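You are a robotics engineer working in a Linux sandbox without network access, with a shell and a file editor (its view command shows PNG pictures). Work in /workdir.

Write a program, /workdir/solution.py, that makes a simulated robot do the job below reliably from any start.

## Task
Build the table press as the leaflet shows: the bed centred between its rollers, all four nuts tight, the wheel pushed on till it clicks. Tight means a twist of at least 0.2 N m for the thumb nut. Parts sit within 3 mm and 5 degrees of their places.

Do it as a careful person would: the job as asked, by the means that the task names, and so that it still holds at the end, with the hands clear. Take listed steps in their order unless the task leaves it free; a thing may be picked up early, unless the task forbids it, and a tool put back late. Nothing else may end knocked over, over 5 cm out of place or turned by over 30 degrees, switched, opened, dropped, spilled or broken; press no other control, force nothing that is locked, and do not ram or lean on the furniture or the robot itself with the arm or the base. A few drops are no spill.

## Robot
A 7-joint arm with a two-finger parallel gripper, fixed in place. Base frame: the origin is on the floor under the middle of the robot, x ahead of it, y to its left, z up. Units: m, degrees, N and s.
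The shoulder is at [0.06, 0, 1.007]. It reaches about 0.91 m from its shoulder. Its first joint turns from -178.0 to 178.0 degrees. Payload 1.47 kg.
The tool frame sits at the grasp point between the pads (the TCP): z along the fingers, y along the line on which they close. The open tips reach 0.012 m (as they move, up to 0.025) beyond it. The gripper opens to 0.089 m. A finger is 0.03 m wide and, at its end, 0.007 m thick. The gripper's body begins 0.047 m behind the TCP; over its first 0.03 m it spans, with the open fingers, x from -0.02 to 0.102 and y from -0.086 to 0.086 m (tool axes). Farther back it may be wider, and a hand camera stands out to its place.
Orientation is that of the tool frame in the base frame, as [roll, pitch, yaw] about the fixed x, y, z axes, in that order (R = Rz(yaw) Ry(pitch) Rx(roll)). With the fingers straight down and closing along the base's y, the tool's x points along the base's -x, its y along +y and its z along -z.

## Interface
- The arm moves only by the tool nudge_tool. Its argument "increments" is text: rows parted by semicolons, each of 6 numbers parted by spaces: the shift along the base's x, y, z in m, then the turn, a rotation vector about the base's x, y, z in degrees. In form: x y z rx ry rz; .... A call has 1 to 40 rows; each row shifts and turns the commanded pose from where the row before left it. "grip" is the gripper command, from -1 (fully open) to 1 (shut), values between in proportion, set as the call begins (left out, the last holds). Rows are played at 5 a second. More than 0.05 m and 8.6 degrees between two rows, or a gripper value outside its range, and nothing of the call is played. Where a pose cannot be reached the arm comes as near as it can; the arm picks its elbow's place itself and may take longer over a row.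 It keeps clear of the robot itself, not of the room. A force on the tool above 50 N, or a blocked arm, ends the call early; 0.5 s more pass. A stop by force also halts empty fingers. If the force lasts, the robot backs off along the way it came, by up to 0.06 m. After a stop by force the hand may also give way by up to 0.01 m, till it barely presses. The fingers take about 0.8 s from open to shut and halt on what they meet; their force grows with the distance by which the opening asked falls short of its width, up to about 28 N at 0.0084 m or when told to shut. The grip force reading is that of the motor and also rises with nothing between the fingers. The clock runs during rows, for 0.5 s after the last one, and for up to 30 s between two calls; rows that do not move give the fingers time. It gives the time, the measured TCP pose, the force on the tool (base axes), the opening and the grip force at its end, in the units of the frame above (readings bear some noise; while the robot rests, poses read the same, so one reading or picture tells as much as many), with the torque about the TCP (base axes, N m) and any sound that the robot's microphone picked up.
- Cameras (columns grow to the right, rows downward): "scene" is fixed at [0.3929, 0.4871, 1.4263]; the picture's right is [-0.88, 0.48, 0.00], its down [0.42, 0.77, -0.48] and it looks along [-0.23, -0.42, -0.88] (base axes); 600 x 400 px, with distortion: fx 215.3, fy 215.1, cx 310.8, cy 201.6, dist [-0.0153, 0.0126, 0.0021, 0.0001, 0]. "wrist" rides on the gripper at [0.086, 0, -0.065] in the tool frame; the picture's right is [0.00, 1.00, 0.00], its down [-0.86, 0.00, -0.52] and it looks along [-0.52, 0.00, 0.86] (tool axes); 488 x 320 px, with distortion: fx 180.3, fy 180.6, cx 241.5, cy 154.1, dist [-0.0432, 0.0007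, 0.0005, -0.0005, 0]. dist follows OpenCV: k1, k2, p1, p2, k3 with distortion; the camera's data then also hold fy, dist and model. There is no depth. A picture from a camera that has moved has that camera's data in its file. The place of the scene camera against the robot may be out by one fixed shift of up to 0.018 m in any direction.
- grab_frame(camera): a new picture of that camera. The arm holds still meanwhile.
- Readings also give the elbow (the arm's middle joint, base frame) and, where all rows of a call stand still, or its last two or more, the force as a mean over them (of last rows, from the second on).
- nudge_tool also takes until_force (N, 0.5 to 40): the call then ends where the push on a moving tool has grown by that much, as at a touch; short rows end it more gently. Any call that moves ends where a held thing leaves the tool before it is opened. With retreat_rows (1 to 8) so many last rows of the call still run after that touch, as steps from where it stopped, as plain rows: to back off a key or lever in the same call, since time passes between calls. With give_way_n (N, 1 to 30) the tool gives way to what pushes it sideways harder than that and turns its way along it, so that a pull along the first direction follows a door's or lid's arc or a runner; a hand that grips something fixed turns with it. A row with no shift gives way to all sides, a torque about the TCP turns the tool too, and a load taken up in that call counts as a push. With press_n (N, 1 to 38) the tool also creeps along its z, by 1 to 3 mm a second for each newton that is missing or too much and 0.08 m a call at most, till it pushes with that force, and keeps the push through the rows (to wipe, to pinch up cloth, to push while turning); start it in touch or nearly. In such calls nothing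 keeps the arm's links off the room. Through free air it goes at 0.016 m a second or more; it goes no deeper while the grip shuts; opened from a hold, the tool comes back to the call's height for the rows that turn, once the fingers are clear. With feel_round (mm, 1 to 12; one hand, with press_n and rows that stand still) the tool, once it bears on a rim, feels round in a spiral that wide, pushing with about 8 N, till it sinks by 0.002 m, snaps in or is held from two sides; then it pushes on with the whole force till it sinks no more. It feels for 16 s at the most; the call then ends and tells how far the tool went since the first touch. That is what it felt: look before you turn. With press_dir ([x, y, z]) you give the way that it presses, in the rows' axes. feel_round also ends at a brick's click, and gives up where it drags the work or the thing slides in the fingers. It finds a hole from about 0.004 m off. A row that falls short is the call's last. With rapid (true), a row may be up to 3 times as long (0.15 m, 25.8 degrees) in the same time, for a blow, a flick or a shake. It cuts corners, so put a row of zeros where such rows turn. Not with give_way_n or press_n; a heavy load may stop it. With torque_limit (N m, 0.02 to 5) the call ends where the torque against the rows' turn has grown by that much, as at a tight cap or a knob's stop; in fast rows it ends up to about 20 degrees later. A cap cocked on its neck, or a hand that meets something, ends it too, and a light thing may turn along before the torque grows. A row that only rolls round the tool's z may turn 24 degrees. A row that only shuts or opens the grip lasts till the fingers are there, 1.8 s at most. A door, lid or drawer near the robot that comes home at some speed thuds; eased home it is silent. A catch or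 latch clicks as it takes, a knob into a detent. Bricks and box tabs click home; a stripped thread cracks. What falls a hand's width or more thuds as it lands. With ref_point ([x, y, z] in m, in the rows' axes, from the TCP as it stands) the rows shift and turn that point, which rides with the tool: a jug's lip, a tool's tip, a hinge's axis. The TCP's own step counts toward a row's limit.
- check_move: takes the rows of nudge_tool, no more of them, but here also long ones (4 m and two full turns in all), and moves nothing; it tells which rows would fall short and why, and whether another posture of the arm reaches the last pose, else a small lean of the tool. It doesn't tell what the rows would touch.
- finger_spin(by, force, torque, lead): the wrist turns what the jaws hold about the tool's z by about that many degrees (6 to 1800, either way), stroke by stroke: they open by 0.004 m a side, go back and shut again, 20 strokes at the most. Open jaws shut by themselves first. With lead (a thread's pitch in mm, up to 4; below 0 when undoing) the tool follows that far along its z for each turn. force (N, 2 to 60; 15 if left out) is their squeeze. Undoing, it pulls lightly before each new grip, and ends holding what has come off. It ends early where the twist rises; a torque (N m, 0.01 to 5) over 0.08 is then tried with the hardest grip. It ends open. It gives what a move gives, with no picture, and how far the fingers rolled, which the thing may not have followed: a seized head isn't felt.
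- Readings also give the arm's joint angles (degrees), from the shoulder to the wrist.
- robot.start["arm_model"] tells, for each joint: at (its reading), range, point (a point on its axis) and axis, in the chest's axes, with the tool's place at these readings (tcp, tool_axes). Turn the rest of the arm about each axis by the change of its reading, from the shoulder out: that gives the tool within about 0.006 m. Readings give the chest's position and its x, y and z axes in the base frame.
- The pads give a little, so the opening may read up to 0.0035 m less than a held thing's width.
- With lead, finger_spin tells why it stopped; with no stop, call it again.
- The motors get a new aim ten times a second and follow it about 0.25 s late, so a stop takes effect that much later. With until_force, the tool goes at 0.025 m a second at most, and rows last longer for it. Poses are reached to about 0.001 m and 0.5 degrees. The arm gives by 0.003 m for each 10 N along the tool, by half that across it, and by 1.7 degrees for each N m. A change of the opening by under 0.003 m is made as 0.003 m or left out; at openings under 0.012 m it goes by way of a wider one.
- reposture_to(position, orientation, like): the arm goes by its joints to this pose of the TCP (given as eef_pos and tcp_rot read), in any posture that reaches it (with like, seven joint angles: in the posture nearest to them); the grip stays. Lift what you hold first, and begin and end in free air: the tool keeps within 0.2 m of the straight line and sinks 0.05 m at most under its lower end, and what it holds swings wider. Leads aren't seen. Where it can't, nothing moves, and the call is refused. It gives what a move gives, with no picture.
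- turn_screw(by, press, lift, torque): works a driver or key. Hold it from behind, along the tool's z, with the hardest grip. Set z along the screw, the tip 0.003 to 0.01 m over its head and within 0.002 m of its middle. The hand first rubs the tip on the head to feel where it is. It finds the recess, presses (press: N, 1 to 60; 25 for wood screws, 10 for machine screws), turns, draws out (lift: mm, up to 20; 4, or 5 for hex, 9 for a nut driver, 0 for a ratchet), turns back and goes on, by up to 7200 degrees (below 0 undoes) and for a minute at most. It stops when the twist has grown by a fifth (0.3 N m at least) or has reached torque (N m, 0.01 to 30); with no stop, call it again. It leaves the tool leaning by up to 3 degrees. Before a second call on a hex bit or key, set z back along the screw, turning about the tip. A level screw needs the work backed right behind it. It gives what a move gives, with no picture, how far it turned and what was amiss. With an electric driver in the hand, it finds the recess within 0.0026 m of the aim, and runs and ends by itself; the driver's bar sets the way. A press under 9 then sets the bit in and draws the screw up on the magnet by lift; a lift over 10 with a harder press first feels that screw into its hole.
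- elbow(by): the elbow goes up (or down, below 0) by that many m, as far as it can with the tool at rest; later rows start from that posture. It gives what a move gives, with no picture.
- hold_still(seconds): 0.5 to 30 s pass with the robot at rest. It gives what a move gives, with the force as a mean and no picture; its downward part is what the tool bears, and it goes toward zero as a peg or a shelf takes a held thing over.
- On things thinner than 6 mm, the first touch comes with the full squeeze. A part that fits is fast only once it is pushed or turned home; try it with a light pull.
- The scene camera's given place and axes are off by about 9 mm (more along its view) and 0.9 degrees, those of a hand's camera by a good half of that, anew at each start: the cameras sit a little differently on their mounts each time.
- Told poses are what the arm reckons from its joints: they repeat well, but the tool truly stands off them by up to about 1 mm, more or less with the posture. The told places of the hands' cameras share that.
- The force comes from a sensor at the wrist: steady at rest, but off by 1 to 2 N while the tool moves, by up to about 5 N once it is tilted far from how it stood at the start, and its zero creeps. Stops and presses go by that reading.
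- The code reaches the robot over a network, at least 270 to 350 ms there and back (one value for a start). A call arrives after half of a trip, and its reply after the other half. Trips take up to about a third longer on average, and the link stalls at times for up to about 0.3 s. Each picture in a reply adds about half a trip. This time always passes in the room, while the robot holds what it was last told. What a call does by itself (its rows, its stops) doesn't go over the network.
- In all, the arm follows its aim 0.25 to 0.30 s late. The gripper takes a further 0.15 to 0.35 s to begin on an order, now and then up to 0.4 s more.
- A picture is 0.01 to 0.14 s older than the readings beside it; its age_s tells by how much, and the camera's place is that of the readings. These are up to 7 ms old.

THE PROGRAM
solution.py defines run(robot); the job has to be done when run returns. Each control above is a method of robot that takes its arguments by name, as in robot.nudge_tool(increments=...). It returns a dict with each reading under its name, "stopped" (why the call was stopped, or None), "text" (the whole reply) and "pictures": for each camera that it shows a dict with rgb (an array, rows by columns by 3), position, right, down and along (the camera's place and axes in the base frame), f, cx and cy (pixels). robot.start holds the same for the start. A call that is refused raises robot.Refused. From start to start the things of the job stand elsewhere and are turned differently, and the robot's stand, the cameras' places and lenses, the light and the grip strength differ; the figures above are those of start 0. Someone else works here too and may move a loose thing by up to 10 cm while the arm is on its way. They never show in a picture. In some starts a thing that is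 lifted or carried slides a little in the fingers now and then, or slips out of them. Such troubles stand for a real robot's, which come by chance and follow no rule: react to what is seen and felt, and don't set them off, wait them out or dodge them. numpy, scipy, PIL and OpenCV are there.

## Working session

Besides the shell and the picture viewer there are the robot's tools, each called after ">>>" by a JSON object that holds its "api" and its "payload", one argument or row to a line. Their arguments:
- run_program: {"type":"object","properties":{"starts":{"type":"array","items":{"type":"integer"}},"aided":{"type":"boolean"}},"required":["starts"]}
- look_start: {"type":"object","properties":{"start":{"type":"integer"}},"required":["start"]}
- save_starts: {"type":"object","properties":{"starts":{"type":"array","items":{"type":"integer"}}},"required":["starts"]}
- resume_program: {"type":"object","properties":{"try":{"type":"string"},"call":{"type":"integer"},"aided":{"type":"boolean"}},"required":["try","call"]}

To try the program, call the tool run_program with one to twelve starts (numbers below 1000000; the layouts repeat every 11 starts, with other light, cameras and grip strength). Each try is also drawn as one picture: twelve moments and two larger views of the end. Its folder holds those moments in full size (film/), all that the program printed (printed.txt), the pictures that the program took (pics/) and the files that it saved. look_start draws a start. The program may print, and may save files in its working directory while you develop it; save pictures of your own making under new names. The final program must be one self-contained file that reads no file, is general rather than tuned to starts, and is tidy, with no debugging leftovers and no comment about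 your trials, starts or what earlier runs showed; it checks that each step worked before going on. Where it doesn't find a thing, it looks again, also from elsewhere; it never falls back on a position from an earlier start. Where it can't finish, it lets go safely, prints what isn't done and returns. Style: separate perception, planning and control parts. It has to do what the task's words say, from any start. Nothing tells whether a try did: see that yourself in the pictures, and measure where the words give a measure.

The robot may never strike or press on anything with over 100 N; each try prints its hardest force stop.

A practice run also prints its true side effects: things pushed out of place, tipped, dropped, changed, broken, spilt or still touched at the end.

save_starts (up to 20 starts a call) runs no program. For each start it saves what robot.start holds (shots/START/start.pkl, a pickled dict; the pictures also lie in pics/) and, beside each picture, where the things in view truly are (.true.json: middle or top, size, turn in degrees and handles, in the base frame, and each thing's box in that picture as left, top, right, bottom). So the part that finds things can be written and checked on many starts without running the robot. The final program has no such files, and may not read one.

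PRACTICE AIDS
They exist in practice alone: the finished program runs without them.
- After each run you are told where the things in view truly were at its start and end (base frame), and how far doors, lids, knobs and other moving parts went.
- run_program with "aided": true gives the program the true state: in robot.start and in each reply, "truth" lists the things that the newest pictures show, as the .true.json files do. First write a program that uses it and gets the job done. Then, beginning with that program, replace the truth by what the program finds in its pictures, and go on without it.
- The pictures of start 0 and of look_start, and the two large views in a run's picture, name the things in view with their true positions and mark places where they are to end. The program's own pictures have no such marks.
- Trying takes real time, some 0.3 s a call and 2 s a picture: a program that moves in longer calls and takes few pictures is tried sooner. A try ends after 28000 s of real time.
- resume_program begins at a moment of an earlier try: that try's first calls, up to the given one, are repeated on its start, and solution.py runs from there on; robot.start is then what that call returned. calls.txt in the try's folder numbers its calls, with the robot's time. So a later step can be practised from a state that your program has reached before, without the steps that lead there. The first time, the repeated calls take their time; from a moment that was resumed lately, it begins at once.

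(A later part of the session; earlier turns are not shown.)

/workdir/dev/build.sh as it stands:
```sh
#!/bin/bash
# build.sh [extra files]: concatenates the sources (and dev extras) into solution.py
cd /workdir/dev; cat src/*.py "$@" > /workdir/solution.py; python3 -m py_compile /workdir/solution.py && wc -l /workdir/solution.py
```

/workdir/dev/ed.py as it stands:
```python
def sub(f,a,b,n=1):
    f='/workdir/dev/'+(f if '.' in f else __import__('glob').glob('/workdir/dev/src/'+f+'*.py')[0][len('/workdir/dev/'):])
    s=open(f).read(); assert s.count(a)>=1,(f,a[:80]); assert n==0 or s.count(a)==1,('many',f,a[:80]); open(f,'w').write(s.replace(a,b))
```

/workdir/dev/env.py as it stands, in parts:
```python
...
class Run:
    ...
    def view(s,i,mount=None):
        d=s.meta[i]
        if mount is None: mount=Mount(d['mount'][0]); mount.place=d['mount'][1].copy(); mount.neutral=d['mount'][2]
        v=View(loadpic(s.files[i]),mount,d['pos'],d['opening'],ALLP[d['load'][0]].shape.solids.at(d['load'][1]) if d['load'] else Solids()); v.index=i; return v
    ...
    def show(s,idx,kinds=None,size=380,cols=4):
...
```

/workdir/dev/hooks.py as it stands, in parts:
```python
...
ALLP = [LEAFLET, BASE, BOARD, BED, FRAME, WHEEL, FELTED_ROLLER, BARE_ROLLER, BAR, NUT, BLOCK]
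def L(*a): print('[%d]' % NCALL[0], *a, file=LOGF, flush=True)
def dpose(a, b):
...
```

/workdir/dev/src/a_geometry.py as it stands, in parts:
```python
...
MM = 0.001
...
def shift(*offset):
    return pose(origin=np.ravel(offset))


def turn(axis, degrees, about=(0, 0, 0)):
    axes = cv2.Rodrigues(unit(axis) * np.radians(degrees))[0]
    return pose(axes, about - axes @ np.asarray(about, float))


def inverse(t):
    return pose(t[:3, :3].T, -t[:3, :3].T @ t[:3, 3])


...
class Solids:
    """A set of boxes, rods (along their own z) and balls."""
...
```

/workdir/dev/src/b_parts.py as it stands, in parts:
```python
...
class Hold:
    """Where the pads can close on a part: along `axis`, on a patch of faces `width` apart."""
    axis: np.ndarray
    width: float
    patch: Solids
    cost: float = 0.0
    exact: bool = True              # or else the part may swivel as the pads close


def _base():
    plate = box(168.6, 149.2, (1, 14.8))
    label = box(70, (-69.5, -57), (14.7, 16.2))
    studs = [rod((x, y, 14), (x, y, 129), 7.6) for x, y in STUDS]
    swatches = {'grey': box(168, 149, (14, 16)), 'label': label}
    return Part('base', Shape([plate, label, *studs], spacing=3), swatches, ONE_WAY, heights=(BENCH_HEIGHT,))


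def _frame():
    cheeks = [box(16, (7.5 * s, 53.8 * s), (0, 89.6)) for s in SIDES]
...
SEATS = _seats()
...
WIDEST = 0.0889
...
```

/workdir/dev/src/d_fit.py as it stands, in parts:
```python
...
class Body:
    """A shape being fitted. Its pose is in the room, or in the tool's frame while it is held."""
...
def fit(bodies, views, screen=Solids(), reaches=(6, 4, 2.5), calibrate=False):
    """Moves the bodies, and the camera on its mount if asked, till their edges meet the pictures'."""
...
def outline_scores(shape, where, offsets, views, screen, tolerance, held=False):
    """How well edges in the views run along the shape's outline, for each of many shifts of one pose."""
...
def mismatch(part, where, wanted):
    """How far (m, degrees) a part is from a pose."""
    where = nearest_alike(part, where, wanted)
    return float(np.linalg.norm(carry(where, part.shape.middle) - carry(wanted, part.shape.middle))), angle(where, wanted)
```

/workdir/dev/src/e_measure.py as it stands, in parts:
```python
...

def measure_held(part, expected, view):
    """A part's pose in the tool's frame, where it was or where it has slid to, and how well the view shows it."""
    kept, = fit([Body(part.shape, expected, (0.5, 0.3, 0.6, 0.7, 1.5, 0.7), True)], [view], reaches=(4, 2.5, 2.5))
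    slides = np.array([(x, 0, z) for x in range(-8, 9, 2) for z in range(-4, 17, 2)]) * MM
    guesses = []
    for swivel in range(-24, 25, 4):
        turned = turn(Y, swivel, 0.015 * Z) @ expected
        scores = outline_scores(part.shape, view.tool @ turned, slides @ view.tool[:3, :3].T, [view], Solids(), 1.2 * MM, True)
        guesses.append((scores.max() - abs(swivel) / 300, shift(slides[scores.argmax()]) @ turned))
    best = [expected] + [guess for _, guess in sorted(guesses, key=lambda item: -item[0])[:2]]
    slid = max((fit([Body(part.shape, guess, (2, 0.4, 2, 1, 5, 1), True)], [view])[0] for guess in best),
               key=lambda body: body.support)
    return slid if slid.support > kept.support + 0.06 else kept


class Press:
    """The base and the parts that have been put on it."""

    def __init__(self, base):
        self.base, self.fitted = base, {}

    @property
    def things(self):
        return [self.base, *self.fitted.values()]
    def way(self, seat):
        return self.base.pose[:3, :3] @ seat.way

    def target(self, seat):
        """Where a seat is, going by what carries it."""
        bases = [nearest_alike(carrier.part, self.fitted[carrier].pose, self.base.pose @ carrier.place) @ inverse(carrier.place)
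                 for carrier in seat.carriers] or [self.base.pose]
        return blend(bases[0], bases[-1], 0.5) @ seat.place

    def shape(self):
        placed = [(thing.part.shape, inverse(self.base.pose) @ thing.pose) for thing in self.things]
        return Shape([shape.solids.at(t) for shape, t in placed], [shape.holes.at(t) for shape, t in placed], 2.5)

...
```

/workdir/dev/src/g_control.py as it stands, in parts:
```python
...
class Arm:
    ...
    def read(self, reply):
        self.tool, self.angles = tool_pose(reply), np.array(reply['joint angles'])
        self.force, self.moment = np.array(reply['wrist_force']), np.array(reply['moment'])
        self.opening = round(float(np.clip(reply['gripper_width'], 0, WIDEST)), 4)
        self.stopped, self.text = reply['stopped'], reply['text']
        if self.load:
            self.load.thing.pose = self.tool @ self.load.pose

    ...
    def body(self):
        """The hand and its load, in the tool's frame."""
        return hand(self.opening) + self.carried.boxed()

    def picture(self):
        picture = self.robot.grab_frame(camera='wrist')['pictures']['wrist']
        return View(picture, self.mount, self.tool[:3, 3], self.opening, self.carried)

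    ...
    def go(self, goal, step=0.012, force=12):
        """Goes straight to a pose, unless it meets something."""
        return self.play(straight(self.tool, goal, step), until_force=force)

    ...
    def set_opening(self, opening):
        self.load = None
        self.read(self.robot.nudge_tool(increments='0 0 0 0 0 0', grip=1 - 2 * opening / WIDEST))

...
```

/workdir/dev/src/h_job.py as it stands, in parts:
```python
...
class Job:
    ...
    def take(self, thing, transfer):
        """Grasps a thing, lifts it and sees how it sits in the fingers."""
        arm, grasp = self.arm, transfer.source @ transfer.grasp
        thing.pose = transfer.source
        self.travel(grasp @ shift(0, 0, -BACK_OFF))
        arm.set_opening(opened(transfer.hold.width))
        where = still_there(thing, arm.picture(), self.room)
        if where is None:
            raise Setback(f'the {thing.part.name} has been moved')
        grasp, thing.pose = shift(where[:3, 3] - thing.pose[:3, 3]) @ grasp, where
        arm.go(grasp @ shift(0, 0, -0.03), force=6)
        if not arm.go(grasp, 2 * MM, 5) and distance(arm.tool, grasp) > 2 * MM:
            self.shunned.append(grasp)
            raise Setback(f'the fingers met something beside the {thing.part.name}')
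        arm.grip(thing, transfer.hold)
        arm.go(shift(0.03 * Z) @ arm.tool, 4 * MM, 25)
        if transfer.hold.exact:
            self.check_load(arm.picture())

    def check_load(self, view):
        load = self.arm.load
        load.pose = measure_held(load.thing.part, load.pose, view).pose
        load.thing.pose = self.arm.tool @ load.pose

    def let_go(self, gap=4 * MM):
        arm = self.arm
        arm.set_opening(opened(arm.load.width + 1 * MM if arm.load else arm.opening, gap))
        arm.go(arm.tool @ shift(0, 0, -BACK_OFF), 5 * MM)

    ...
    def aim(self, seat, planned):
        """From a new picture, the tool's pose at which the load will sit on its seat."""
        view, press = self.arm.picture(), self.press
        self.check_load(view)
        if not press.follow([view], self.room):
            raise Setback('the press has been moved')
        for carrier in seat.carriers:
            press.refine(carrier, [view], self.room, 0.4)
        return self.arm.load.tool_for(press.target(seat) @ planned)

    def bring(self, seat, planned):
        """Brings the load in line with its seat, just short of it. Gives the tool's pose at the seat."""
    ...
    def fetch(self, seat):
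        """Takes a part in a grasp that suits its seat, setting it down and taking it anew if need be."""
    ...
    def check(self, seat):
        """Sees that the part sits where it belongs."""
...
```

```bash
cd /workdir/runs/016*; grep -v -e '  \. nudge' -e '  \. repos' log.txt | cut -c1-170
```

```text
[19] calibrate v0,1,2,3,4,5,6,7,8 [ 1.35  1.54  8.68 -0.13 -0.01 -0.16] [415.12 412.52 740.02] -9.89876262417289
[19] stock True leaflet 0.60 [556 628] | base 0.65 [415 412] | board 0.88 [563 172] | board 0.58 [203 576] | bed 0.73 [212 567] | frame 0.74 [192 697] | frame 0.70 [-24 6
[38] calibrate v9,10,11,12,13,14 [-0.44  1.99  9.14 -0.19  0.15 -0.16] [414.09 412.33 739.98] -9.904607588794505
[38] === seat 0 side frame real 97s cpu 42s
[46] recognise side frame True v15,16,17 score 0.74 at [190.39 696.62 793.35] up [-0.  0.  1.] moved [-1.41 -0.82 -0.48]
[46] plan side frame final cost 1.5 w16 tip [ 0. -5. 62.] lean 15/15 2.6s
[50] still_there v18 [-0.07  0.12  0.16  0.06  0.09 -0.07]
[56] held v19 sup 0.83 n 179  d [-0.22 -0.38 -0.53] [-0.31 -0.08  0.28]
[61] held v20 sup 0.85 n 180  d [ 0.19 -0.06 -0.27] [ 0.02 -0.04  0.03]
[61] follow v20 True [-0.    0.52 -0.02  0.13  0.09  0.  ] z 740.0
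[63] held v21 sup 0.88 n 179  d [ 0.09  0.03 -0.1 ] [-0.02  0.02 -0.04]
[63] follow v21 True [ 0.07 -0.26 -0.08 -0.   -0.   -0.03] z 739.9
[69] slid in side frame end off goal (base axes) [-0.4   0.36  1.24] ang 0.2
[76] follow v22,23 True [ 0.13 -0.35 -0.16 -0.09 -0.06 -0.12] z 739.7
[76] refine side frame v22,23 sup 0.85 off [-0.36  0.4   1.24] -> [-0.32  0.4   1.1 ] ang 0.1
[76] === seat 1 side frame real 176s cpu 46s
[83] recognise side frame True v24,25,26 score 0.73 at [-25.5  656.01 785.35] up [-0. -0.  1.] moved [-1.19 -1.01 -0.75]
[83] plan side frame final cost 0.4 w16 tip [ 0.  0. 58.] lean 0/0 0.2s
[86] still_there v27 [-0.03 -0.2   0.   -0.09  0.06  0.01]
[92] held v28 sup 0.78 n 184  d [-0.1   0.26 -0.32] [ 0.09 -0.18 -0.09]
[96] held v29 sup 0.81 n 184  d [ 0.06  0.09 -0.16] [-0.12  0.04 -0.11]
[96] follow v29 True [ 0.18  0.6  -0.07  0.01 -0.04  0.14] z 739.6
[98] held v30 sup 0.83 n 184  d [ 0.08 -0.01 -0.07] [0.01 0.07 0.01]
[98] follow v30 True [-0.08 -0.18 -0.25  0.03  0.01 -0.06] z 739.4
[104] BINDS
[107] BINDS
[110] slid in side frame end off goal (base axes) [0.54 0.38 1.63] ang 0.2
[117] follow v31,32 True [-0.26 -0.5   0.04 -0.12  0.06 -0.12] z 739.4
[117] refine side frame v31,32 sup 0.82 off [0.56 0.5  1.63] -> [0.38 0.44 1.41] ang 0.6
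[117] === seat 2 bare roller real 265s cpu 48s
[125] recognise bare roller True v33,34,35 score 0.56 at [467.28 103.88 764.1 ] up [ 0.   -0.01  1.  ] moved [-1.09 -0.15  0.07]
[125] plan bare roller final cost 1.3 w32 tip [-2.  0. -8.] lean 15/15 2.0s
[128] still_there v36 [-0.31 -0.19  0.28 -0.   -0.12  0.02]
[134] held v37 sup 0.70 n 149  d [-0.23 -0.39 -0.07] [ 0.06  0.01 -0.03]
[138] held v38 sup 0.59 n 149  d [ 0.13 -0.06 -0.27] [0.02 0.01 0.02]
[138] follow v38 True [ 0.66 -0.1   0.19 -0.02 -0.14 -0.07] z 739.6
[138] refine side frame v38 sup 0.76 off [-0.32  0.4   1.1 ] -> [-0.46  0.51  1.25] ang 0.1
[138] refine side frame v38 sup 0.80 off [0.38 0.44 1.41] -> [0.38 0.41 1.41] ang 0.6
[140] held v39 sup 0.66 n 149  d [ 0.02 -0.03  0.  ] [ 0.02 -0.03  0.04]
[140] follow v39 True [-0.22 -0.37 -0.18 -0.02  0.02  0.07] z 739.5
[140] refine side frame v39 sup 0.70 off [-0.46  0.51  1.25] -> [-0.46  0.55  1.26] ang 0.1
[140] refine side frame v39 sup 0.79 off [0.38 0.41 1.41] -> [0.36 0.4  1.4 ] ang 0.6
[145] slid in bare roller end off goal (base axes) [0.46 0.01 0.34] ang 0.3
[153] follow v40,41 True [-0.42  0.37  0.1   0.21  0.1   0.16] z 739.5
[153] refine bare roller v40,41 sup 0.77 off [0.36 0.13 1.69] -> [1.16 0.07 0.8 ] ang 0.4
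[153] === seat 3 bed real 346s cpu 51s
[161] recognise bed True v42,43,44 score 0.79 at [211.02 566.68 771.33] up [-0. -0.  1.] moved [-0.9  -0.55 -0.76]
[161] plan bed final cost 0.5 w12 tip [-0. 88.  8.] lean 0/0 1.4s
[165] still_there v45 [ 0.1  -0.18  0.16 -0.12  0.1  -0.14]
[171] held v46 sup 0.79 n 139  d [-0.48  0.03 -0.3 ] [-0.07  0.27 -0.3 ]
[175] held v47 sup 0.73 n 137  d [-0.12 -0.02 -0.1 ] [-0.26  0.6  -0.12]
[175] follow v47 True [ 0.82 -0.13  0.4  -0.08 -0.22 -0.35] z 739.9
[175] refine side frame v47 sup 0.00 off [-0.46  0.55  1.26] -> [-0.46  0.55  1.26] ang 0.1
[175] refine side frame v47 sup 0.72 off [0.36 0.4  1.4 ] -> [0.38 0.28 1.32] ang 0.5
[177] held v48 sup 0.76 n 137  d [ 0.08 -0.01 -0.11] [-0.08  0.11  0.01]
[177] follow v48 True [-0.34  0.18 -0.21  0.04 -0.14  0.12] z 739.7
[177] refine side frame v48 sup 0.00 off [-0.46  0.55  1.26] -> [-0.46  0.55  1.26] ang 0.1
[177] refine side frame v48 sup 0.74 off [0.38 0.28 1.32] -> [0.31 0.14 1.21] ang 0.5
[182] slid in bed end off goal (base axes) [0.35 0.47 0.21] ang 0.4
[189] follow v49,50 True [-0.2   0.86 -0.6   0.35  0.28  0.13] z 739.1
[189] refine bed v49,50 sup 0.86 off [0.52 0.62 1.74] -> [0.62 1.19 0.86] ang 0.3
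[189] === seat 4 felted roller real 424s cpu 54s
[196] recognise felted roller True v51,52,53 score 0.59 at [523.73 147.11 763.92] up [-0.    0.04  1.  ] moved [-0.23  0.56 -0.57]
[196] plan felted roller final cost 1.5 w32 tip [ 3.  0. 11.] lean 2/0 1.6s
[199] still_there v54 [ 0.14 -0.05 -0.03 -0.   -0.22 -0.01]
[205] held v55 sup 0.63 n 157  d [ 0.56  0.84 -0.63] [ 0.13 -0.08  0.33]
[210] held v56 sup 0.59 n 154  d [ 0.5   0.05 -0.57] [0.01 0.36 0.02]
[210] follow v56 True [ 0.47 -0.32  0.35 -0.17 -0.19  0.02] z 739.5
[210] refine side frame v56 sup 0.00 off [-0.46  0.55  1.26] -> [-0.46  0.55  1.26] ang 0.1
[210] refine side frame v56 sup 0.72 off [0.31 0.14 1.21] -> [ 0.3  -0.03  1.2 ] ang 0.4
[212] held v57 sup 0.68 n 157 SLID d [-1.64  0.03  0.06] [ 0.    0.5  -0.03]
[212] follow v57 True [-0.18  0.01  0.09 -0.01  0.01 -0.  ] z 739.6
[212] refine side frame v57 sup 0.15 off [-0.46  0.55  1.26] -> [-0.47  0.55  1.27] ang 0.1
[212] refine side frame v57 sup 0.65 off [ 0.3  -0.03  1.2 ] -> [ 0.25 -0.15  1.18] ang 0.4
[217] slid in felted roller end off goal (base axes) [-0.39 -0.29  0.33] ang 0.4
[224] follow v58,59 True [-0.12  0.21 -0.19  0.04  0.19  0.12] z 739.4
[224] refine felted roller v58,59 sup 0.74 off [-0.48 -0.34  1.61] -> [ 0.17 -0.12  1.13] ang 0.4
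[224] === seat 5 bearing block real 493s cpu 57s
[231] recognise bearing block True v60,61,62 score 0.62 at [389.67 186.77 759.31] up [-0.  0.  1.] moved [0.68 2.78 4.17]
[231] plan bearing block final cost 1.0 w23 tip [ 0. -0. 14.] lean 15/15 4.7s
[234] still_there v63 [-0.31  0.03 -0.05  0.02  0.01  0.14]
[240] held v64 sup 0.68 n 109  d [-0.29 -0.32 -0.3 ] [-0.07 -0.44  0.3 ]
[244] held v65 sup 0.69 n 112  d [ 1.39 -0.    1.79] [0.06 0.43 0.15]
[244] follow v65 True [-0.46  0.51  0.63  0.1   0.14 -0.15] z 740.0
[244] refine side frame v65 sup 0.76 off [-0.47  0.55  1.27] -> [-0.35  0.24  1.32] ang 0.1
[246] held v66 sup 0.71 n 113  d [ 0.13 -0.04  0.17] [ 0.2  -0.03  0.1 ]
[246] follow v66 True [-0.32  0.09 -0.01 -0.02  0.03 -0.04] z 740.0
[246] refine side frame v66 sup 0.80 off [-0.35  0.24  1.32] -> [-0.29  0.03  1.32] ang 0.2
[251] slid in bearing block end off goal (base axes) [-0.16  0.14 -0.14] ang 0.6
[259] follow v67,68 True [ 0.55 -0.93 -0.34 -0.05 -0.09  0.23] z 739.7
[259] refine bearing block v67,68 sup 0.73 off [-0.7   0.31  1.16] -> [-0.46 -0.09  0.73] ang 0.7
[259] === seat 6 bearing block real 569s cpu 64s
[269] recognise bearing block False v69,70,71 score -0.52 at [685.11 336.56 751.5 ] up [ 0.05 -0.08  1.  ] moved [0. 0. 0.]
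[277] SEARCHED bearing block [696.55 407.95 751.38] 0.46
[286] recognise bearing block True v76,77,78 score 0.60 at [695.21 407.87 751.19] up [ 0. -0.  1.] moved [-1.33 -0.08 -0.19]
[286] plan bearing block final cost 3.2 w23 tip [ 0. -4. 14.] lean 30/30 0.3s
[289] still_there v79 [ 0.16 -0.13  0.08  0.01 -0.07 -0.05]
[295] held v80 sup 0.52 n 157  d [-0.16 -0.64  0.3 ] [ 0.43 -0.79  0.05]
[301] held v81 sup 0.55 n 156  d [ 0.02 -0.24  0.24] [ 0.05 -0.01 -0.28]
[301] follow v81 True [ 0.16 -0.15 -0.25 -0.14 -0.11 -0.03] z 739.4
[301] refine side frame v81 sup 0.79 off [ 0.25 -0.15  1.18] -> [ 0.21 -0.22  1.26] ang 0.2
[303] held v82 sup 0.55 n 148 SLID d [ 0.55 -0.04 -0.23] [-0.11  6.51 -0.15]
[303] follow v82 True [ 0.23 -0.11  0.05 -0.05 -0.12  0.04] z 739.5
[303] refine side frame v82 sup 0.80 off [ 0.21 -0.22  1.26] -> [ 0.19 -0.3   1.29] ang 0.1
[308] FELT True after 1 taps; shift in tool [-0.66  0.15  3.54]
[329] FELT False after 10 taps; shift in tool [ 0.15 -2.59 -0.93]
[329] SETBACK the bearing block does not go on to its seat
[329] Traceback (most recent call last):
  File "solution.py", line 1972, in run
    else: j.build()
          ~~~~~~~^^
  File "solution.py", line 1885, in build
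    self.fit_part(seat)
    ~~~~~~~~~~~~~^^^^^^
  File "solution.py", line 1917, in w
    r = f(*a, **k)
  File "solution.py", line 1871, in fit_part
    self.slide_in(seat, goal, seat.entry - 1 * MM if seat.part is NUT else 0)
    ~~~~~~~~~~~~~^^^^^^^^^^^^^^^^^^^^^^^^^^^^^^^^^^^^^^^^^^^^^^^^^^^^^^^^^^^^
  File "solution.py", line 1917, in w
    r = f(*a, **k)
  File "solution.py", line 1831, in slide_in
    raise Setback(f'the {seat.part.name} does not go on to its seat')
<run_path>.Setback: the bearing block does not go on to its seat

[329] end real 760s cpu 78s
```

```bash
cd /workdir/dev; awk -F'[][]' '$2>=303' ../runs/016*/log.txt | grep '  \. ' | head -14 | cut -c1-125; python3 -c "
exec(open('env.py').read())
r=Run('016'); r.show([63,64,65,66,77,79,80,82],['held','still','rec'])"
```

```text
[304]   . nudge 4 {'until_force': 4} t867 [477.  386.3 887.6] F [-0.1  0.5 -0.5] M [-0.07 -0.03  0.02] w22.8 j3 2 j7 -65 
[305]   . nudge 4 {} t868 [477.  386.3 887.6] F [-0.2  0.5 -0.5] M [-0.06 -0.05  0.01] w22.8 j3 2 j7 -65 mean force: [-0.17, 
[306]   . nudge 15 {'until_force': 3} t871 [477.1 386.7 882.7] F [ 0.2  1.7 -0.1] M [-0.01 -0.03  0.02] w22.8 j3 1 j7 -65 sto
[307]   . nudge 3 {} t873 [477.  386.6 885. ] F [-0.1  0.5 -0.6] M [-0.06 -0.02  0.02] w22.8 j3 1 j7 -64 
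[308]   . nudge 8 {'until_force': 3} t875 [477.4 387.5 879.2] F [ 0.2  0.6 -0.5] M [-0.04  0.    0.04] w22.8 j3 2 j7 -65 
[309]   . nudge 7 {'until_force': 3} t877 [477.5 387.6 876.4] F [0.3 0.6 0. ] M [-0.04 -0.03  0.1 ] w22.8 j3 2 j7 -65 stopped
[310]   . nudge 3 {} t879 [477.5 387.5 878.1] F [-0.3  0.4 -0.5] M [-0.05 -0.05  0.01] w22.8 j3 2 j7 -65 
[311]   . nudge 7 {'until_force': 3} t881 [477.6 387.2 875.1] F [-0.3  0.4 -1.8] M [0.   0.   0.08] w22.8 j3 2 j7 -66 stopped
[312]   . nudge 3 {} t882 [477.5 387.3 879.6] F [ 0.2 -0.8 -0.4] M [-0.06  0.    0.03] w22.8 j3 2 j7 -65 
[313]   . nudge 9 {'until_force': 3} t884 [476.4 387.4 876.9] F [-0.1 -0.2 -0.5] M [-0.08 -0.04  0.02] w22.8 j3 2 j7 -66 stop
[314]   . nudge 3 {} t885 [478.1 387.8 878.3] F [-2.5 -0.9 -0.3] M [-0.1   0.07  0.07] w22.8 j3 2 j7 -65 
[315]   . nudge 8 {'until_force': 3} t887 [478.3 387.9 878.4] F [-1.9  0.3 -0.5] M [-0.03  0.06  0.08] w22.8 j3 2 j7 -65 stop
[316]   . nudge 3 {} t888 [477.4 387.8 878. ] F [-1.5  0.4  0.1] M [-0.06  0.08  0.09] w22.8 j3 2 j7 -64 
[317]   . nudge 7 {'until_force': 3} t890 [477.1 387.6 876.8] F [ 0.   0.2 -0.6] M [ 0.03 -0.05  0.09] w22.8 j3 2 j7 -65 stop
```

View /workdir/pics/a.png

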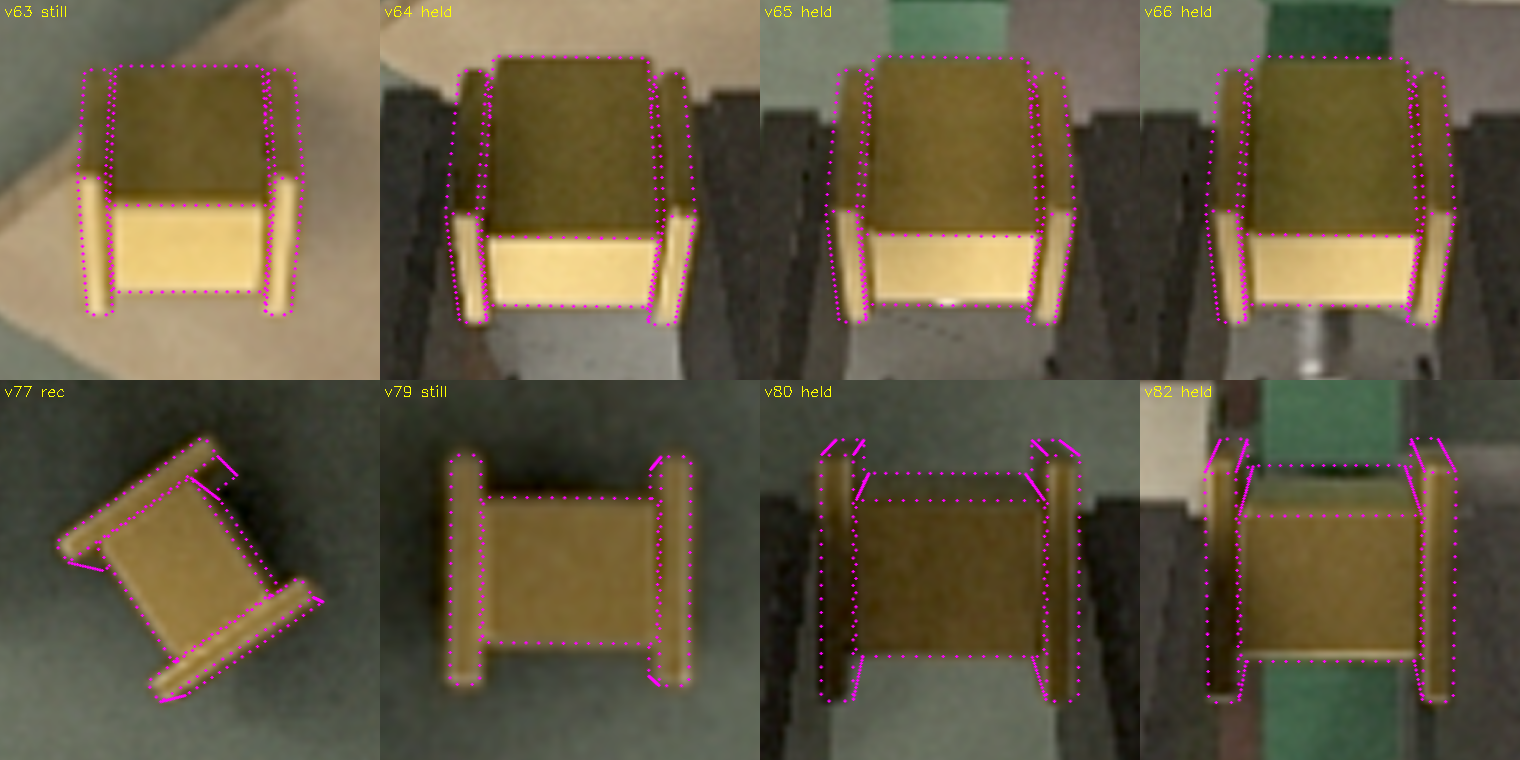

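```bash
cd /workdir/dev; python3 - <<'EOF'
from ed import sub
s=open('src/e_measure.py').read()
a=s.index('def measure_held'); b=s.index('class Press')
s=s[:a]+'''def measure_held(part, expected, view):
    """A part's pose in the tool's frame, where it was or else where it has clearly slid to."""
    swivel = part.shape.radius / 0.025          # the long ones turn in the fingers more readily

    def fitted(guess, play):
        return fit([Body(part.shape, guess, (play, 0.3, play, 0.6, play * swivel, 0.6), True)], [view], reaches=(5, 3, 2.5))[0]

    slides = np.array([(x, 0, z) for x in range(-10, 11, 2) for z in range(-6, 19, 2)]) * MM
    guesses = []
    for turned in np.arange(-6, 7) * swivel:
        guess = turn(Y, turned, 0.015 * Z) @ expected
        scores = outline_scores(part.shape, view.tool @ guess, slides @ view.tool[:3, :3].T, [view], Solids(), 1.2 * MM, True)
        guesses.append((scores.max() - abs(turned) / 200, shift(slides[scores.argmax()]) @ guess))
    kept = fitted(expected, 0.45)
    slid = max((fitted(guess, 1.5) for _, guess in sorted(guesses, key=lambda item: -item[0])[:3]), key=lambda body: body.support)
    return slid if slid.support > kept.support + 0.14 else kept


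'''+s[b:]
open('src/e_measure.py','w').write(s)
sub('g_','''    width: float

    def tool_for''','''    width: float

    def __post_init__(self):
        self.expected = self.pose

    def update(self, view):
        """Sees how the thing sits now. Small changes count as errors of the view and don't add up."""
        part = self.thing.part
        self.pose = measure_held(part, self.expected, view).pose
        self.thing.pose = view.tool @ self.pose
        off, turned = mismatch(part, self.pose, self.expected)
        if off > 1.3 * MM or turned > 2:
            self.expected = self.pose

    def tool_for''')
sub('h_','''            self.check_load(arm.picture())

    def check_load(self, view):
        load = self.arm.load
        load.pose = measure_held(load.thing.part, load.pose, view).pose
        load.thing.pose = self.arm.tool @ load.pose
''','''            arm.load.update(arm.picture())
''')
sub('h_',"self.check_load(view)","self.arm.load.update(view)")
sub('hooks.py',"print('[%d]' % NCALL[0], *a","print('[%d]' % NCALL[0], *a")
EOF
cat > lg.sh <<'EOF'
#!/bin/bash
# lg.sh RUN [from] [to] [mode]: b=brief, m=medium, c=calls, a=all
f=$(ls -d /workdir/runs/$1*|head -1)/log.txt
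awk -F'[][]' -v a=${2:-0} -v b=${3:-99999} '/^\[/{ok=($2>=a&&$2<=b)} ok' $f | sed 's/the force on the tool changed by as much as was asked.*/TOUCH/; s/mean force:/mf/; s/until_force/uf/' | case ${4:-b} in
 b) grep -E '===|SETBACK|FELT|BINDS|SEARCHED|SLID|STAGED|False|finge|click|sound|Error|end real|NOTE' ;;
 m) grep -v -e '  \. nudge' -e '  \. repos' -e '^  ' ;;
 c) grep '  \. ' ;;
 a) cat ;;
esac | cut -c1-${5:-170}
EOF
chmod +x lg.sh; echo '{"stop":10,"resume":"/workdir/runs/016_start0/state6.pkl"}' > cfg.json; ./build.sh hooks.py
```

```text
1987 /workdir/solution.py
```

>>> {"api": "resume_program", "payload": {
  "try": "016_start0",
  "call": 259
}}

```text
start 0: the program ran to its end; ended at 1355 s after 178 calls; force stops 0; side effects: none; picture: runs/017_start0/film.png
truly, at the start (base frame, m): press base middle [0.414, 0.412, 0.805], turned -10.0 degrees; side frame middle [-0.025, 0.656, 0.785], turned 106.0 degrees; side frame middle [0.191, 0.697, 0.793], turned 138.0 degrees; bare roller middle [0.467, 0.104, 0.764], turned 46.0 degrees; felted roller middle [0.523, 0.147, 0.764], turned 46.0 degrees; press bed middle [0.211, 0.566, 0.772], turned -45.0 degrees; bearing block middle [0.39, 0.186, 0.759], turned 180.0 degrees; bridge bar middle [0.042, 0.528, 0.761], turned 25.0 degrees; bearing block middle [0.684, 0.336, 0.751], turned 110.0 degrees; bridge bar middle [0.335, 0.549, 0.761], turned -45.0 degrees; thumb nut middle [0.603, 0.278, 0.755], turned -44.0 degrees; thumb nut middle [0.551, 0.225, 0.755], turned -44.0 degrees; thumb nut middle [0.592, 0.167, 0.755], turned -44.0 degrees; thumb nut middle [0.642, 0.118, 0.755], turned -44.0 degrees; star wheel middle [0.676, 0.203, 0.765], turned -44.0 degrees; roller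 board middle [0.562, 0.172, 0.747], turned -44.0 degrees
truly, at the end (base frame, m): press base middle [0.414, 0.412, 0.805], turned -10.0 degrees; side frame middle [0.475, 0.401, 0.801], turned 170.0 degrees; side frame middle [0.355, 0.422, 0.801], turned -10.0 degrees; felted roller middle [0.425, 0.411, 0.816], turned -100.0 degrees; press bed middle [0.416, 0.413, 0.806], turned 170.0 degrees; bearing block middle [0.349, 0.423, 0.834], turned 170.0 degrees; bridge bar middle [0.48, 0.401, 0.859], turned -10.0 degrees; bearing block middle [0.48, 0.4, 0.834], turned 170.0 degrees; bridge bar middle [0.35, 0.424, 0.859], turned -10.0 degrees; thumb nut middle [0.487, 0.442, 0.863], turned 107.0 degrees; star wheel middle [0.676, 0.203, 0.765], turned -44.0 degrees; press leaflet middle [0.566, 0.635, 0.873], turned -45.0 degrees; roller board middle [0.562, 0.172, 0.747], turned -44.0 degrees; frame board middle [0.203, 0.575, 0.753], turned -45.0 degrees
```

```bash
cd /workdir/dev; ./lg.sh 017 0 9999 m 330 | grep -v -e follow -e still_ -e 'refine side'
```

```text
[259] === seat 6 bearing block real 561s cpu 0s
[267] recognise bearing block False v0,1,2 score -0.52 at [685.11 336.56 751.5 ] up [ 0.05 -0.08  1.  ] moved [0. 0. 0.]
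[275] SEARCHED bearing block [696.17 408.33 751.07] 0.49
[284] recognise bearing block True v7,8,9 score 0.63 at [695.33 407.88 751.08] up [ 0. -0.  1.] moved [-0.84 -0.45  0.01]
[284] plan bearing block final cost 3.2 w23 tip [ 0. -4. 14.] lean 30/30 5.3s
[293] held v11 sup 0.50 n 141  d [-0.26  0.42 -0.14] [-0.2  -0.16  0.19]
[298] held v12 sup 0.63 n 143  d [-0.13  0.76 -0.07] [ 0.17 -0.11  0.48]
[300] held v13 sup 0.64 n 143  d [-0.06  0.88 -0.05] [-0.07 -0.03  0.31]
[305] slid in bearing block end off goal (base axes) [ 0.28  0.45 -0.49] ang 0.4
[313] refine bearing block v14,15 sup 0.67 off [0.47 0.05 0.79] -> [ 0.28 -0.21  0.95] ang 2.2
[313] === seat 7 bridge bar real 693s cpu 19s
[323] recognise bridge bar True v16,17,18 score 0.65 at [334.68 549.03 760.47] up [-0. -0.  1.] moved [-1.09 -0.68 -0.22]
[323] plan bridge bar final cost 1.0 w16 tip [0. 0. 2.] lean 0/0 1.8s
[332] held v20 sup 0.79 n 175  d [-0.14  0.34 -0.29] [-0.15 -0.18 -0.04]
[336] held v21 sup 0.69 n 175  d [-0.12  0.37 -0.4 ] [-0.03 -0.11 -0.05]
[338] held v22 sup 0.69 n 176  d [-0.14  0.41 -0.44] [-0.08  0.06 -0.07]
[342] BINDS
[346] slid in bridge bar end off goal (base axes) [ 0.45 -0.06  0.69] ang 0.3
[353] refine bridge bar v23,24 sup 0.78 off [ 0.49 -0.1   0.69] -> [0.4  0.03 0.38] ang 0.6
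[353] === seat 8 bridge bar real 776s cpu 23s
[360] recognise bridge bar True v25,26,27 score 0.67 at [ 41.23 527.96 760.58] up [0. 0. 1.] moved [-1.02 -1.24 -0.52]
[360] plan bridge bar final cost 1.0 w16 tip [0. 0. 2.] lean 0/0 0.3s
[369] held v29 sup 0.83 n 176  d [-0.08  0.11 -0.25] [-0.06 -0.14  0.32]
[374] held v30 sup 0.69 n 178  d [-0.02  0.09 -0.44] [0.02 0.15 0.21]
[376] held v31 sup 0.75 n 176  d [-0.1   0.12 -0.38] [0.05 0.03 0.25]
[380] BINDS
[383] BINDS
[386] BINDS
[390] BINDS
[394] slid in bridge bar end off goal (base axes) [ 0.19 -0.6   0.44] ang 0.3
[401] refine bridge bar v32,33 sup 0.72 off [ 0.25 -0.6   0.45] -> [ 0.39 -0.14  0.01] ang 0.1
[401] === seat 9 thumb nut real 914s cpu 25s
[408] recognise thumb nut True v34,35,36 score 0.74 at [603.11 278.8  755.85] up [ 0. -0.  1.] moved [-1.63 -0.1  -0.08]
[408] plan thumb nut final cost 0.8 w26 tip [-0.  0.  4.] lean 0/0 1.2s
[417] held v38 sup 0.81 n 66  d [-0.23 -0.18 -0.21] [ 0.   -0.13  0.  ]
[421] held v39 sup 0.74 n 66  d [-0.06 -0.16 -0.2 ] [ 0.05 -0.06  0.  ]
[423] held v40 sup 0.73 n 66  d [-0.09 -0.13 -0.18] [-0.01 -0.08  0.  ]
[427] slid in thumb nut end off goal (base axes) [-0.01 -0.34 12.57] ang 0.2
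[428]   . finge 1 {'by': 1800, 'force': 15, 'torque': 0.3, 'lead': 1.25} t1225 [486.6 442.7 893.4] F [ 0.1  0.4 -0.4] M [-0.03 -0.01  0.03] w38.4 j3 -17 j7 166 mf [-0.11, 0.54, -0.36] | fingers rolled: 1120.0 | strokes: 7
[429]   . finge 1 {'by': 1800, 'force': 15, 'torque': 0.3, 'lead': 1.25} t1289 [486.  442.5 889.3] F [ 0.1  0.  -0.4] M [0.04 0.01 0.04] w38.4 j3 -12 j7 159 mf [0.21, 0.22, -0.5] | fingers rolled: 890.0 | strokes: 6
[430]   . finge 1 {'by': 1800, 'force': 15, 'torque': 0.3, 'lead': 1.25} t1334 [486.4 442.8 887.6] F [ 0.2  0.2 -0.3] M [0.   0.02 0.03] w38.4 j3 15 j7 12 mf [0.19, 0.31, -0.19] | fingers rolled: 362.0 | strokes: 5 | stopped: the twist at the wrist rose to the torque asked for
[437] refine thumb nut v41,42 sup 0.86 off [-0. -0. -0.] -> [-0.12 -0.16  0.55] ang 0.7
[437] === seat 10 thumb nut real 1382s cpu 29s
[437] end real 1382s cpu 29s
```

```bash
cd /workdir/dev; ./lg.sh 017 424 431 c 500 | cut -c1-30,75-500; ./lg.sh 017 378 394 c 120
```

```text
[424]   . nudge 3 {'uf': 4} t1 [-0.07 -0.03  0.04] w24.8 j3 -0 j7 -50 
[425]   . nudge 4 {} t1156 [48 -0.02  0.03] w24.8 j3 -0 j7 -50 mf [0.11, 0.57, -0.81]
[426]   . nudge 2 {'uf': 3} t1 [-0.03 -0.03  0.03] w24.8 j3 -1 j7 -49 
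[427]   . nudge 9 {'uf': 3} t1 [-0.06  0.    0.04] w24.8 j3 -0 j7 -50 stopped in row 8: TOUCH
[428]   . finge 1 {'by': 1800,1225 [486.6 442.7 893.4] F [ 0.1  0.4 -0.4] M [-0.03 -0.01  0.03] w38.4 j3 -17 j7 166 mf [-0.11, 0.54, -0.36] | fingers rolled: 1120.0 | strokes: 7
[429]   . finge 1 {'by': 1800,1289 [486.  442.5 889.3] F [ 0.1  0.  -0.4] M [0.04 0.01 0.04] w38.4 j3 -12 j7 159 mf [0.21, 0.22, -0.5] | fingers rolled: 890.0 | strokes: 6
[430]   . finge 1 {'by': 1800,1334 [486.4 442.8 887.6] F [ 0.2  0.2 -0.3] M [0.   0.02 0.03] w38.4 j3 15 j7 12 mf [0.19, 0.31, -0.19] | fingers rolled: 362.0 | strokes: 5 | stopped: the twist at the wrist rose to the torque asked for
[431]   . nudge 1 {'grip': -0.-0.2] M [-0.02  0.    0.03] w46.4 j3 15 j7 12 mf [0.17, 0.21, -0.17]
[378]   . nudge 4 {} t1051 [478.7 401.3 899.6] F [ 0.1  0.5 -0.9] M [-0.04 -0.02  0.03] w16.0 j3 -16 j7 -41 mf [0.07, 0.
[379]   . nudge 11 {'uf': 3} t1054 [479.6 401.8 891. ] F [-0.3  0.2 -0.8] M [-0.01 -0.06  0.02] w16.0 j3 -16 j7 -42 
[380]   . nudge 8 {'uf': 3} t1057 [479.5 401.4 883.2] F [-0.3  0.3  0.2] M [-0.09 -0.02  0.02] w16.0 j3 -16 j7 -42 stopp
[381]   . nudge 4 {} t1058 [479.6 401.4 883.2] F [0.1 0.6 0.1] M [-0.06  0.01  0.02] w16.0 j3 -16 j7 -42 mf [-0.07, 0.53
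[382]   . nudge 2 {} t1060 [479.6 401.4 883.2] F [-0.1  0.6  0.2] M [-0.07 -0.01  0.02] w16.0 j3 -16 j7 -42 
[383]   . nudge 4 {'uf': 7} t1061 [479.6 401.2 883.1] F [0.  0.3 0. ] M [-0.08  0.02  0.02] w16.0 j3 -16 j7 -42 stopped 
[384]   . nudge 4 {} t1063 [479.6 401.4 883.2] F [0.  0.4 0. ] M [-0.05  0.04  0.02] w16.0 j3 -16 j7 -42 mf [-0.06, 0.37
[385]   . nudge 2 {} t1064 [479.6 401.4 883.2] F [0.1 0.4 0.1] M [-0.05  0.05  0.01] w16.0 j3 -16 j7 -42 
[386]   . nudge 4 {'uf': 11} t1066 [479.8 401.2 883.1] F [-0.2 -0.4  0.1] M [0.   0.04 0.01] w16.0 j3 -16 j7 -42 stopped
[387]   . nudge 4 {} t1068 [479.7 401.3 883.1] F [-0.2 -0.2 -0.3] M [-0.03  0.01  0.01] w16.0 j3 -16 j7 -42 mf [0.05, -0
[388]   . nudge 2 {} t1069 [479.7 401.3 883.1] F [ 0.   0.2 -0.3] M [-0.04  0.03  0.01] w16.0 j3 -16 j7 -42 
[389]   . nudge 4 {'uf': 15} t1071 [479.8 401.3 883. ] F [-4.  -3.3  9.4] M [-0.13  0.16 -0.1 ] w16.0 j3 -16 j7 -42 
[390]   . nudge 14 {'uf': 15} t1074 [479.5 401.1 881.9] F [-0.9 -0.2 -0.7] M [-0.06 -0.01  0.  ] w16.0 j3 -15 j7 -42 sto
[391]   . nudge 4 {} t1076 [479.5 401.  882.6] F [-1.4 -0.6 -1.1] M [-0.03  0.02 -0.02] w16.0 j3 -15 j7 -41 mf [-1.2, -0
[392]   . nudge 2 {} t1077 [479.5 401.  882.6] F [-1.5 -0.6 -1.1] M [-0.05  0.01 -0.03] w16.0 j3 -15 j7 -41 
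[393]   . nudge 4 {'uf': 15} t1078 [479.5 401.3 877.2] F [-0.1  0.4 -0.9] M [-0.04  0.    0.02] w16.0 j3 -15 j7 -42 
[394]   . nudge 8 {'uf': 15} t1081 [479.6 400.8 872.7] F [-1.  -0.7  3. ] M [ 0.14 -0.03  0.01] w16.0 j3 -15 j7 -42 
```

```bash
cd /workdir/runs; for d in 009_start*; do echo $d $(stat -c %y $d/solution.py $d/pics/$(ls $d/pics | head -1) $d/truth.json $d/film.png | cut -c12-19); done; ps aux --sort=-%cpu | head -5 | cut -c1-150
```

```text
009_start0 15:04:33 00:00:00 15:05:28 00:00:00
009_start1 15:04:00 00:00:00 15:04:56 00:00:00
009_start10 15:04:06 00:00:00 15:05:01 00:00:00
009_start2 15:04:33 00:00:00 15:05:28 00:00:00
009_start3 15:04:07 00:00:00 15:05:00 00:00:00
009_start4 15:03:39 00:00:00 15:04:36 00:00:00
009_start5 15:03:39 00:00:00 15:04:40 00:00:00
009_start6 15:03:39 00:00:00 15:04:37 00:00:00
009_start7 15:03:32 00:00:00 15:04:33 00:00:00
009_start8 15:04:08 00:00:00 15:05:00 00:00:00
009_start9 15:04:28 00:00:00 15:05:17 00:00:00
USER       PID %CPU %MEM    VSZ   RSS TTY      STAT START   TIME COMMAND
root      3711  0.1  0.0      0     0 ?        I    21:28   0:07 [kdamond.0]
root         1  0.1  0.3  65208 13136 ?        S<Ll 14:33   0:51 /process_api --firecracker-init --addr 0.0.0.0:2024 --max-ws-buffer-size 32768 --bloc
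root      3929  0.0  0.0      0     0 ?        I    21:57   0:00 [kworker/0:2-events]
```

```bash
cd /workdir/dev; tail -2 ../runs/017*/calls.txt; head -1 ../runs/017*/calls.txt; cat > x1.py <<'EOF'
seat=SEATS[-1]
transfer=j.fetch(seat); thing=arm.load.thing
goal=j.bring(seat, inverse(j.press.target(seat)) @ transfer.target); way=j.press.way(seat)
def h(): return (arm.tool[:3,3]-goal[:3,3])@way*1e3
L('NOTE before', h())
for f in (3,6,10,15,22,30,38):
    ok=arm.go(shift(-0.012*way)@goal,1*MM,f); L('NOTE push',f,ok,'h %.1f'%h(),'F along %.1f'%(arm.force@way))
    if 'click' in arm.text: break
j.press.fitted[seat]=thing
j.let_go(); arm.set_opening(WIDEST); j.check(seat)
EOF
echo '{"resume":"/workdir/runs/017_start0/state10.pkl","exec":"/workdir/dev/x1.py"}' > cfg.json
```

```text
436 1353.7 s nudge_tool
437 1354.1 s grab_frame
1 3.9 s reposture_to
```

>>> {"api": "resume_program", "payload": {
  "try": "017_start0",
  "call": 437
}}

```text
start 0: the program ran to its end; ended at 1460 s after 34 calls; force stops 0; side effects: none; picture: runs/018_start0/film.png
truly, at the start (base frame, m): press base middle [0.414, 0.412, 0.805], turned -10.0 degrees; side frame middle [-0.025, 0.656, 0.785], turned 106.0 degrees; side frame middle [0.191, 0.697, 0.793], turned 138.0 degrees; bare roller middle [0.467, 0.104, 0.764], turned 46.0 degrees; felted roller middle [0.523, 0.147, 0.764], turned 46.0 degrees; press bed middle [0.211, 0.566, 0.772], turned -45.0 degrees; bearing block middle [0.39, 0.186, 0.759], turned 180.0 degrees; bridge bar middle [0.042, 0.528, 0.761], turned 25.0 degrees; bearing block middle [0.684, 0.336, 0.751], turned 110.0 degrees; bridge bar middle [0.335, 0.549, 0.761], turned -45.0 degrees; thumb nut middle [0.603, 0.278, 0.755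], turned -44.0 degrees; thumb nut middle [0.551, 0.225, 0.755], turned -44.0 degrees; thumb nut middle [0.592, 0.167, 0.755], turned -44.0 degrees; thumb nut middle [0.642, 0.118, 0.755], turned -44.0 degrees; star wheel middle [0.676, 0.203, 0.765], turned -44.0 degrees; roller board middle [0.562, 0.172, 0.747], turned -44.0 degrees
truly, at the end (base frame, m): press base middle [0.41, 0.412, 0.805], turned -11.0 degrees; side frame middle [0.47, 0.4, 0.801], turned 169.0 degrees; side frame middle [0.35, 0.423, 0.801], turned -11.0 degrees; bare roller middle [0.411, 0.411, 0.778], turned 79.0 degrees; felted roller middle [0.418, 0.41, 0.816], turned -101.0 degrees; press bed middle [0.411, 0.413, 0.806], turned 169.0 degrees; bearing block middle [0.344, 0.424, 0.834], turned 169.0 degrees; bridge bar middle [0.474, 0.4, 0.859], turned -11.0 degrees; bearing block middle [0.475, 0.399, 0.834], turned 169.0 degrees; bridge bar middle [0.346, 0.424, 0.859], turned -11.0 degrees; thumb nut middle [0.483, 0.44, 0.863], turned 105.0 degrees; thumb nut middle [0.551, 0.225, 0.755], turned -44.0 degrees; thumb nut middle [0.592, 0.167, 0.755], turned -44.0 degrees; thumb nut middle [0.642, 0.118, 0.755], turned -44.0 degrees; star wheel middle [0.504, 0.394, 0.816], turned 79.0 degrees; roller board middle [0.562, 0.172, 0.747], turned -44.0 degrees
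EXC Setback('no viewpoint within reach')
```

```bash
cd /workdir/dev; ./lg.sh 018 0 9999 m 200; ./lg.sh 018 458 9999 c 200 | cut -c1-60,90-200
```

```text
[444] recognise star wheel True v0,1,2 score 0.64 at [676.17 203.44 764.48] up [ 0. -0.  1.] moved [-1.18  0.58 -0.51]
[444] plan star wheel final cost 3.8 w28 tip [12.  0. 14.] lean 45/52 1.6s
[448] still_there v3 [-0.24 -0.02 -0.2   0.1  -0.1  -0.06]
[454] held v4 sup 0.83 n 133  d [-0.25  0.97 -0.28] [-0.22  0.2  -0.06]
[458] held v5 sup 0.59 n 135  d [-0.26  0.46 -0.34] [-0.46 -1.21  0.08]
[458] follow v5 True [ 1.   -0.73  0.12 -0.15  0.29 -0.3 ] z 739.8
[458] refine felted roller v5 sup 0.00 off [ 0.17 -0.12  1.13] -> [ 0.17 -0.12  1.13] ang 0.4
[460] held v6 sup 0.65 n 135  d [-0.24  0.45 -0.42] [-0.42 -1.25 -0.11]
[460] follow v6 True [ 0.16 -0.45 -0.23 -0.08 -0.02  0.45] z 739.5
[460] refine felted roller v6 sup 0.00 off [ 0.17 -0.12  1.13] -> [ 0.17 -0.12  1.13] ang 0.4
[461] NOTE before 20.511836203784984
[462] NOTE push 3 False h -3.0 F along 0.9
[463] NOTE push 6 False h -3.1 F along 0.3
[464] NOTE push 10 False h -3.2 F along -0.0
[465] NOTE push 15 True h -3.3 F along 13.2
[466] NOTE push 22 True h -4.1 F along 24.3
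[467] NOTE push 30 True h -6.5 F along 29.3
[468] NOTE push 38 True h -9.4 F along 30.3
[471] SETBACK no clear way for the hand
[471] SETBACK no clear way for the hand
[471] SETBACK no viewpoint within reach
[471] Traceback (most recent call last):
<run_path>.Setback: no viewpoint within reach

[471] end real 964s cpu 4s
[459]   . nudge 10 {'uf': 4} t1430 [547.6 384.6 820.2] F [-0 0.05] w28.0 j3 21 j7 17 
[461]   . nudge 3 {'uf': 4} t1432 [543.6 386.  820.5] F [-0.0.08] w28.0 j3 21 j7 17 
[462]   . nudge 34 {'uf': 3} t1439 [520.4 389.9 820.9] F [ 026] w28.0 j3 21 j7 15 heard: snap | stopped in row 26: TOUCH
[463]   . nudge 11 {'uf': 6} t1441 [520.3 390.  821.1] F [ 0 0.09] w28.0 j3 21 j7 15 stopped in row 6: TOUCH
[464]   . nudge 10 {'uf': 10} t1443 [520.2 389.8 821. ] F [   0.08] w28.0 j3 21 j7 15 stopped in row 9: TOUCH
[465]   . nudge 10 {'uf': 15} t1446 [520.1 389.7 820.8] F [1  0.1 ] w28.0 j3 21 j7 15 
[466]   . nudge 10 {'uf': 22} t1449 [519.1 388.7 821.8] F [2 -0.09] w28.0 j3 21 j7 15 
[467]   . nudge 10 {'uf': 30} t1452 [516.6 388.2 821. ] F [2 -0.18] w28.0 j3 21 j7 15 
[468]   . nudge 8 {'uf': 38} t1454 [513.8 389.2 820.9] F [30-0.2 ] w28.0 j3 21 j7 15 
[469]   . nudge 1 {'grip': 0.168} t1457 [514.  389.2 820.9] 0.02  0.1 ] w37.2 j3 21 j7 15 mf [-0.35, 0.68, -0.47]
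[470]   . nudge 12 {'uf': 12} t1458 [510.2 391.4 820.4] F [   0.04] w37.2 j3 21 j7 15 stopped in row 3: TOUCH
[471]   . nudge 1 {'grip': -1.0} t1460 [510.  391.5 820.3] F.02  0.07] w88.8 j3 21 j7 15 mf [0.18, 0.6, -0.33]
```

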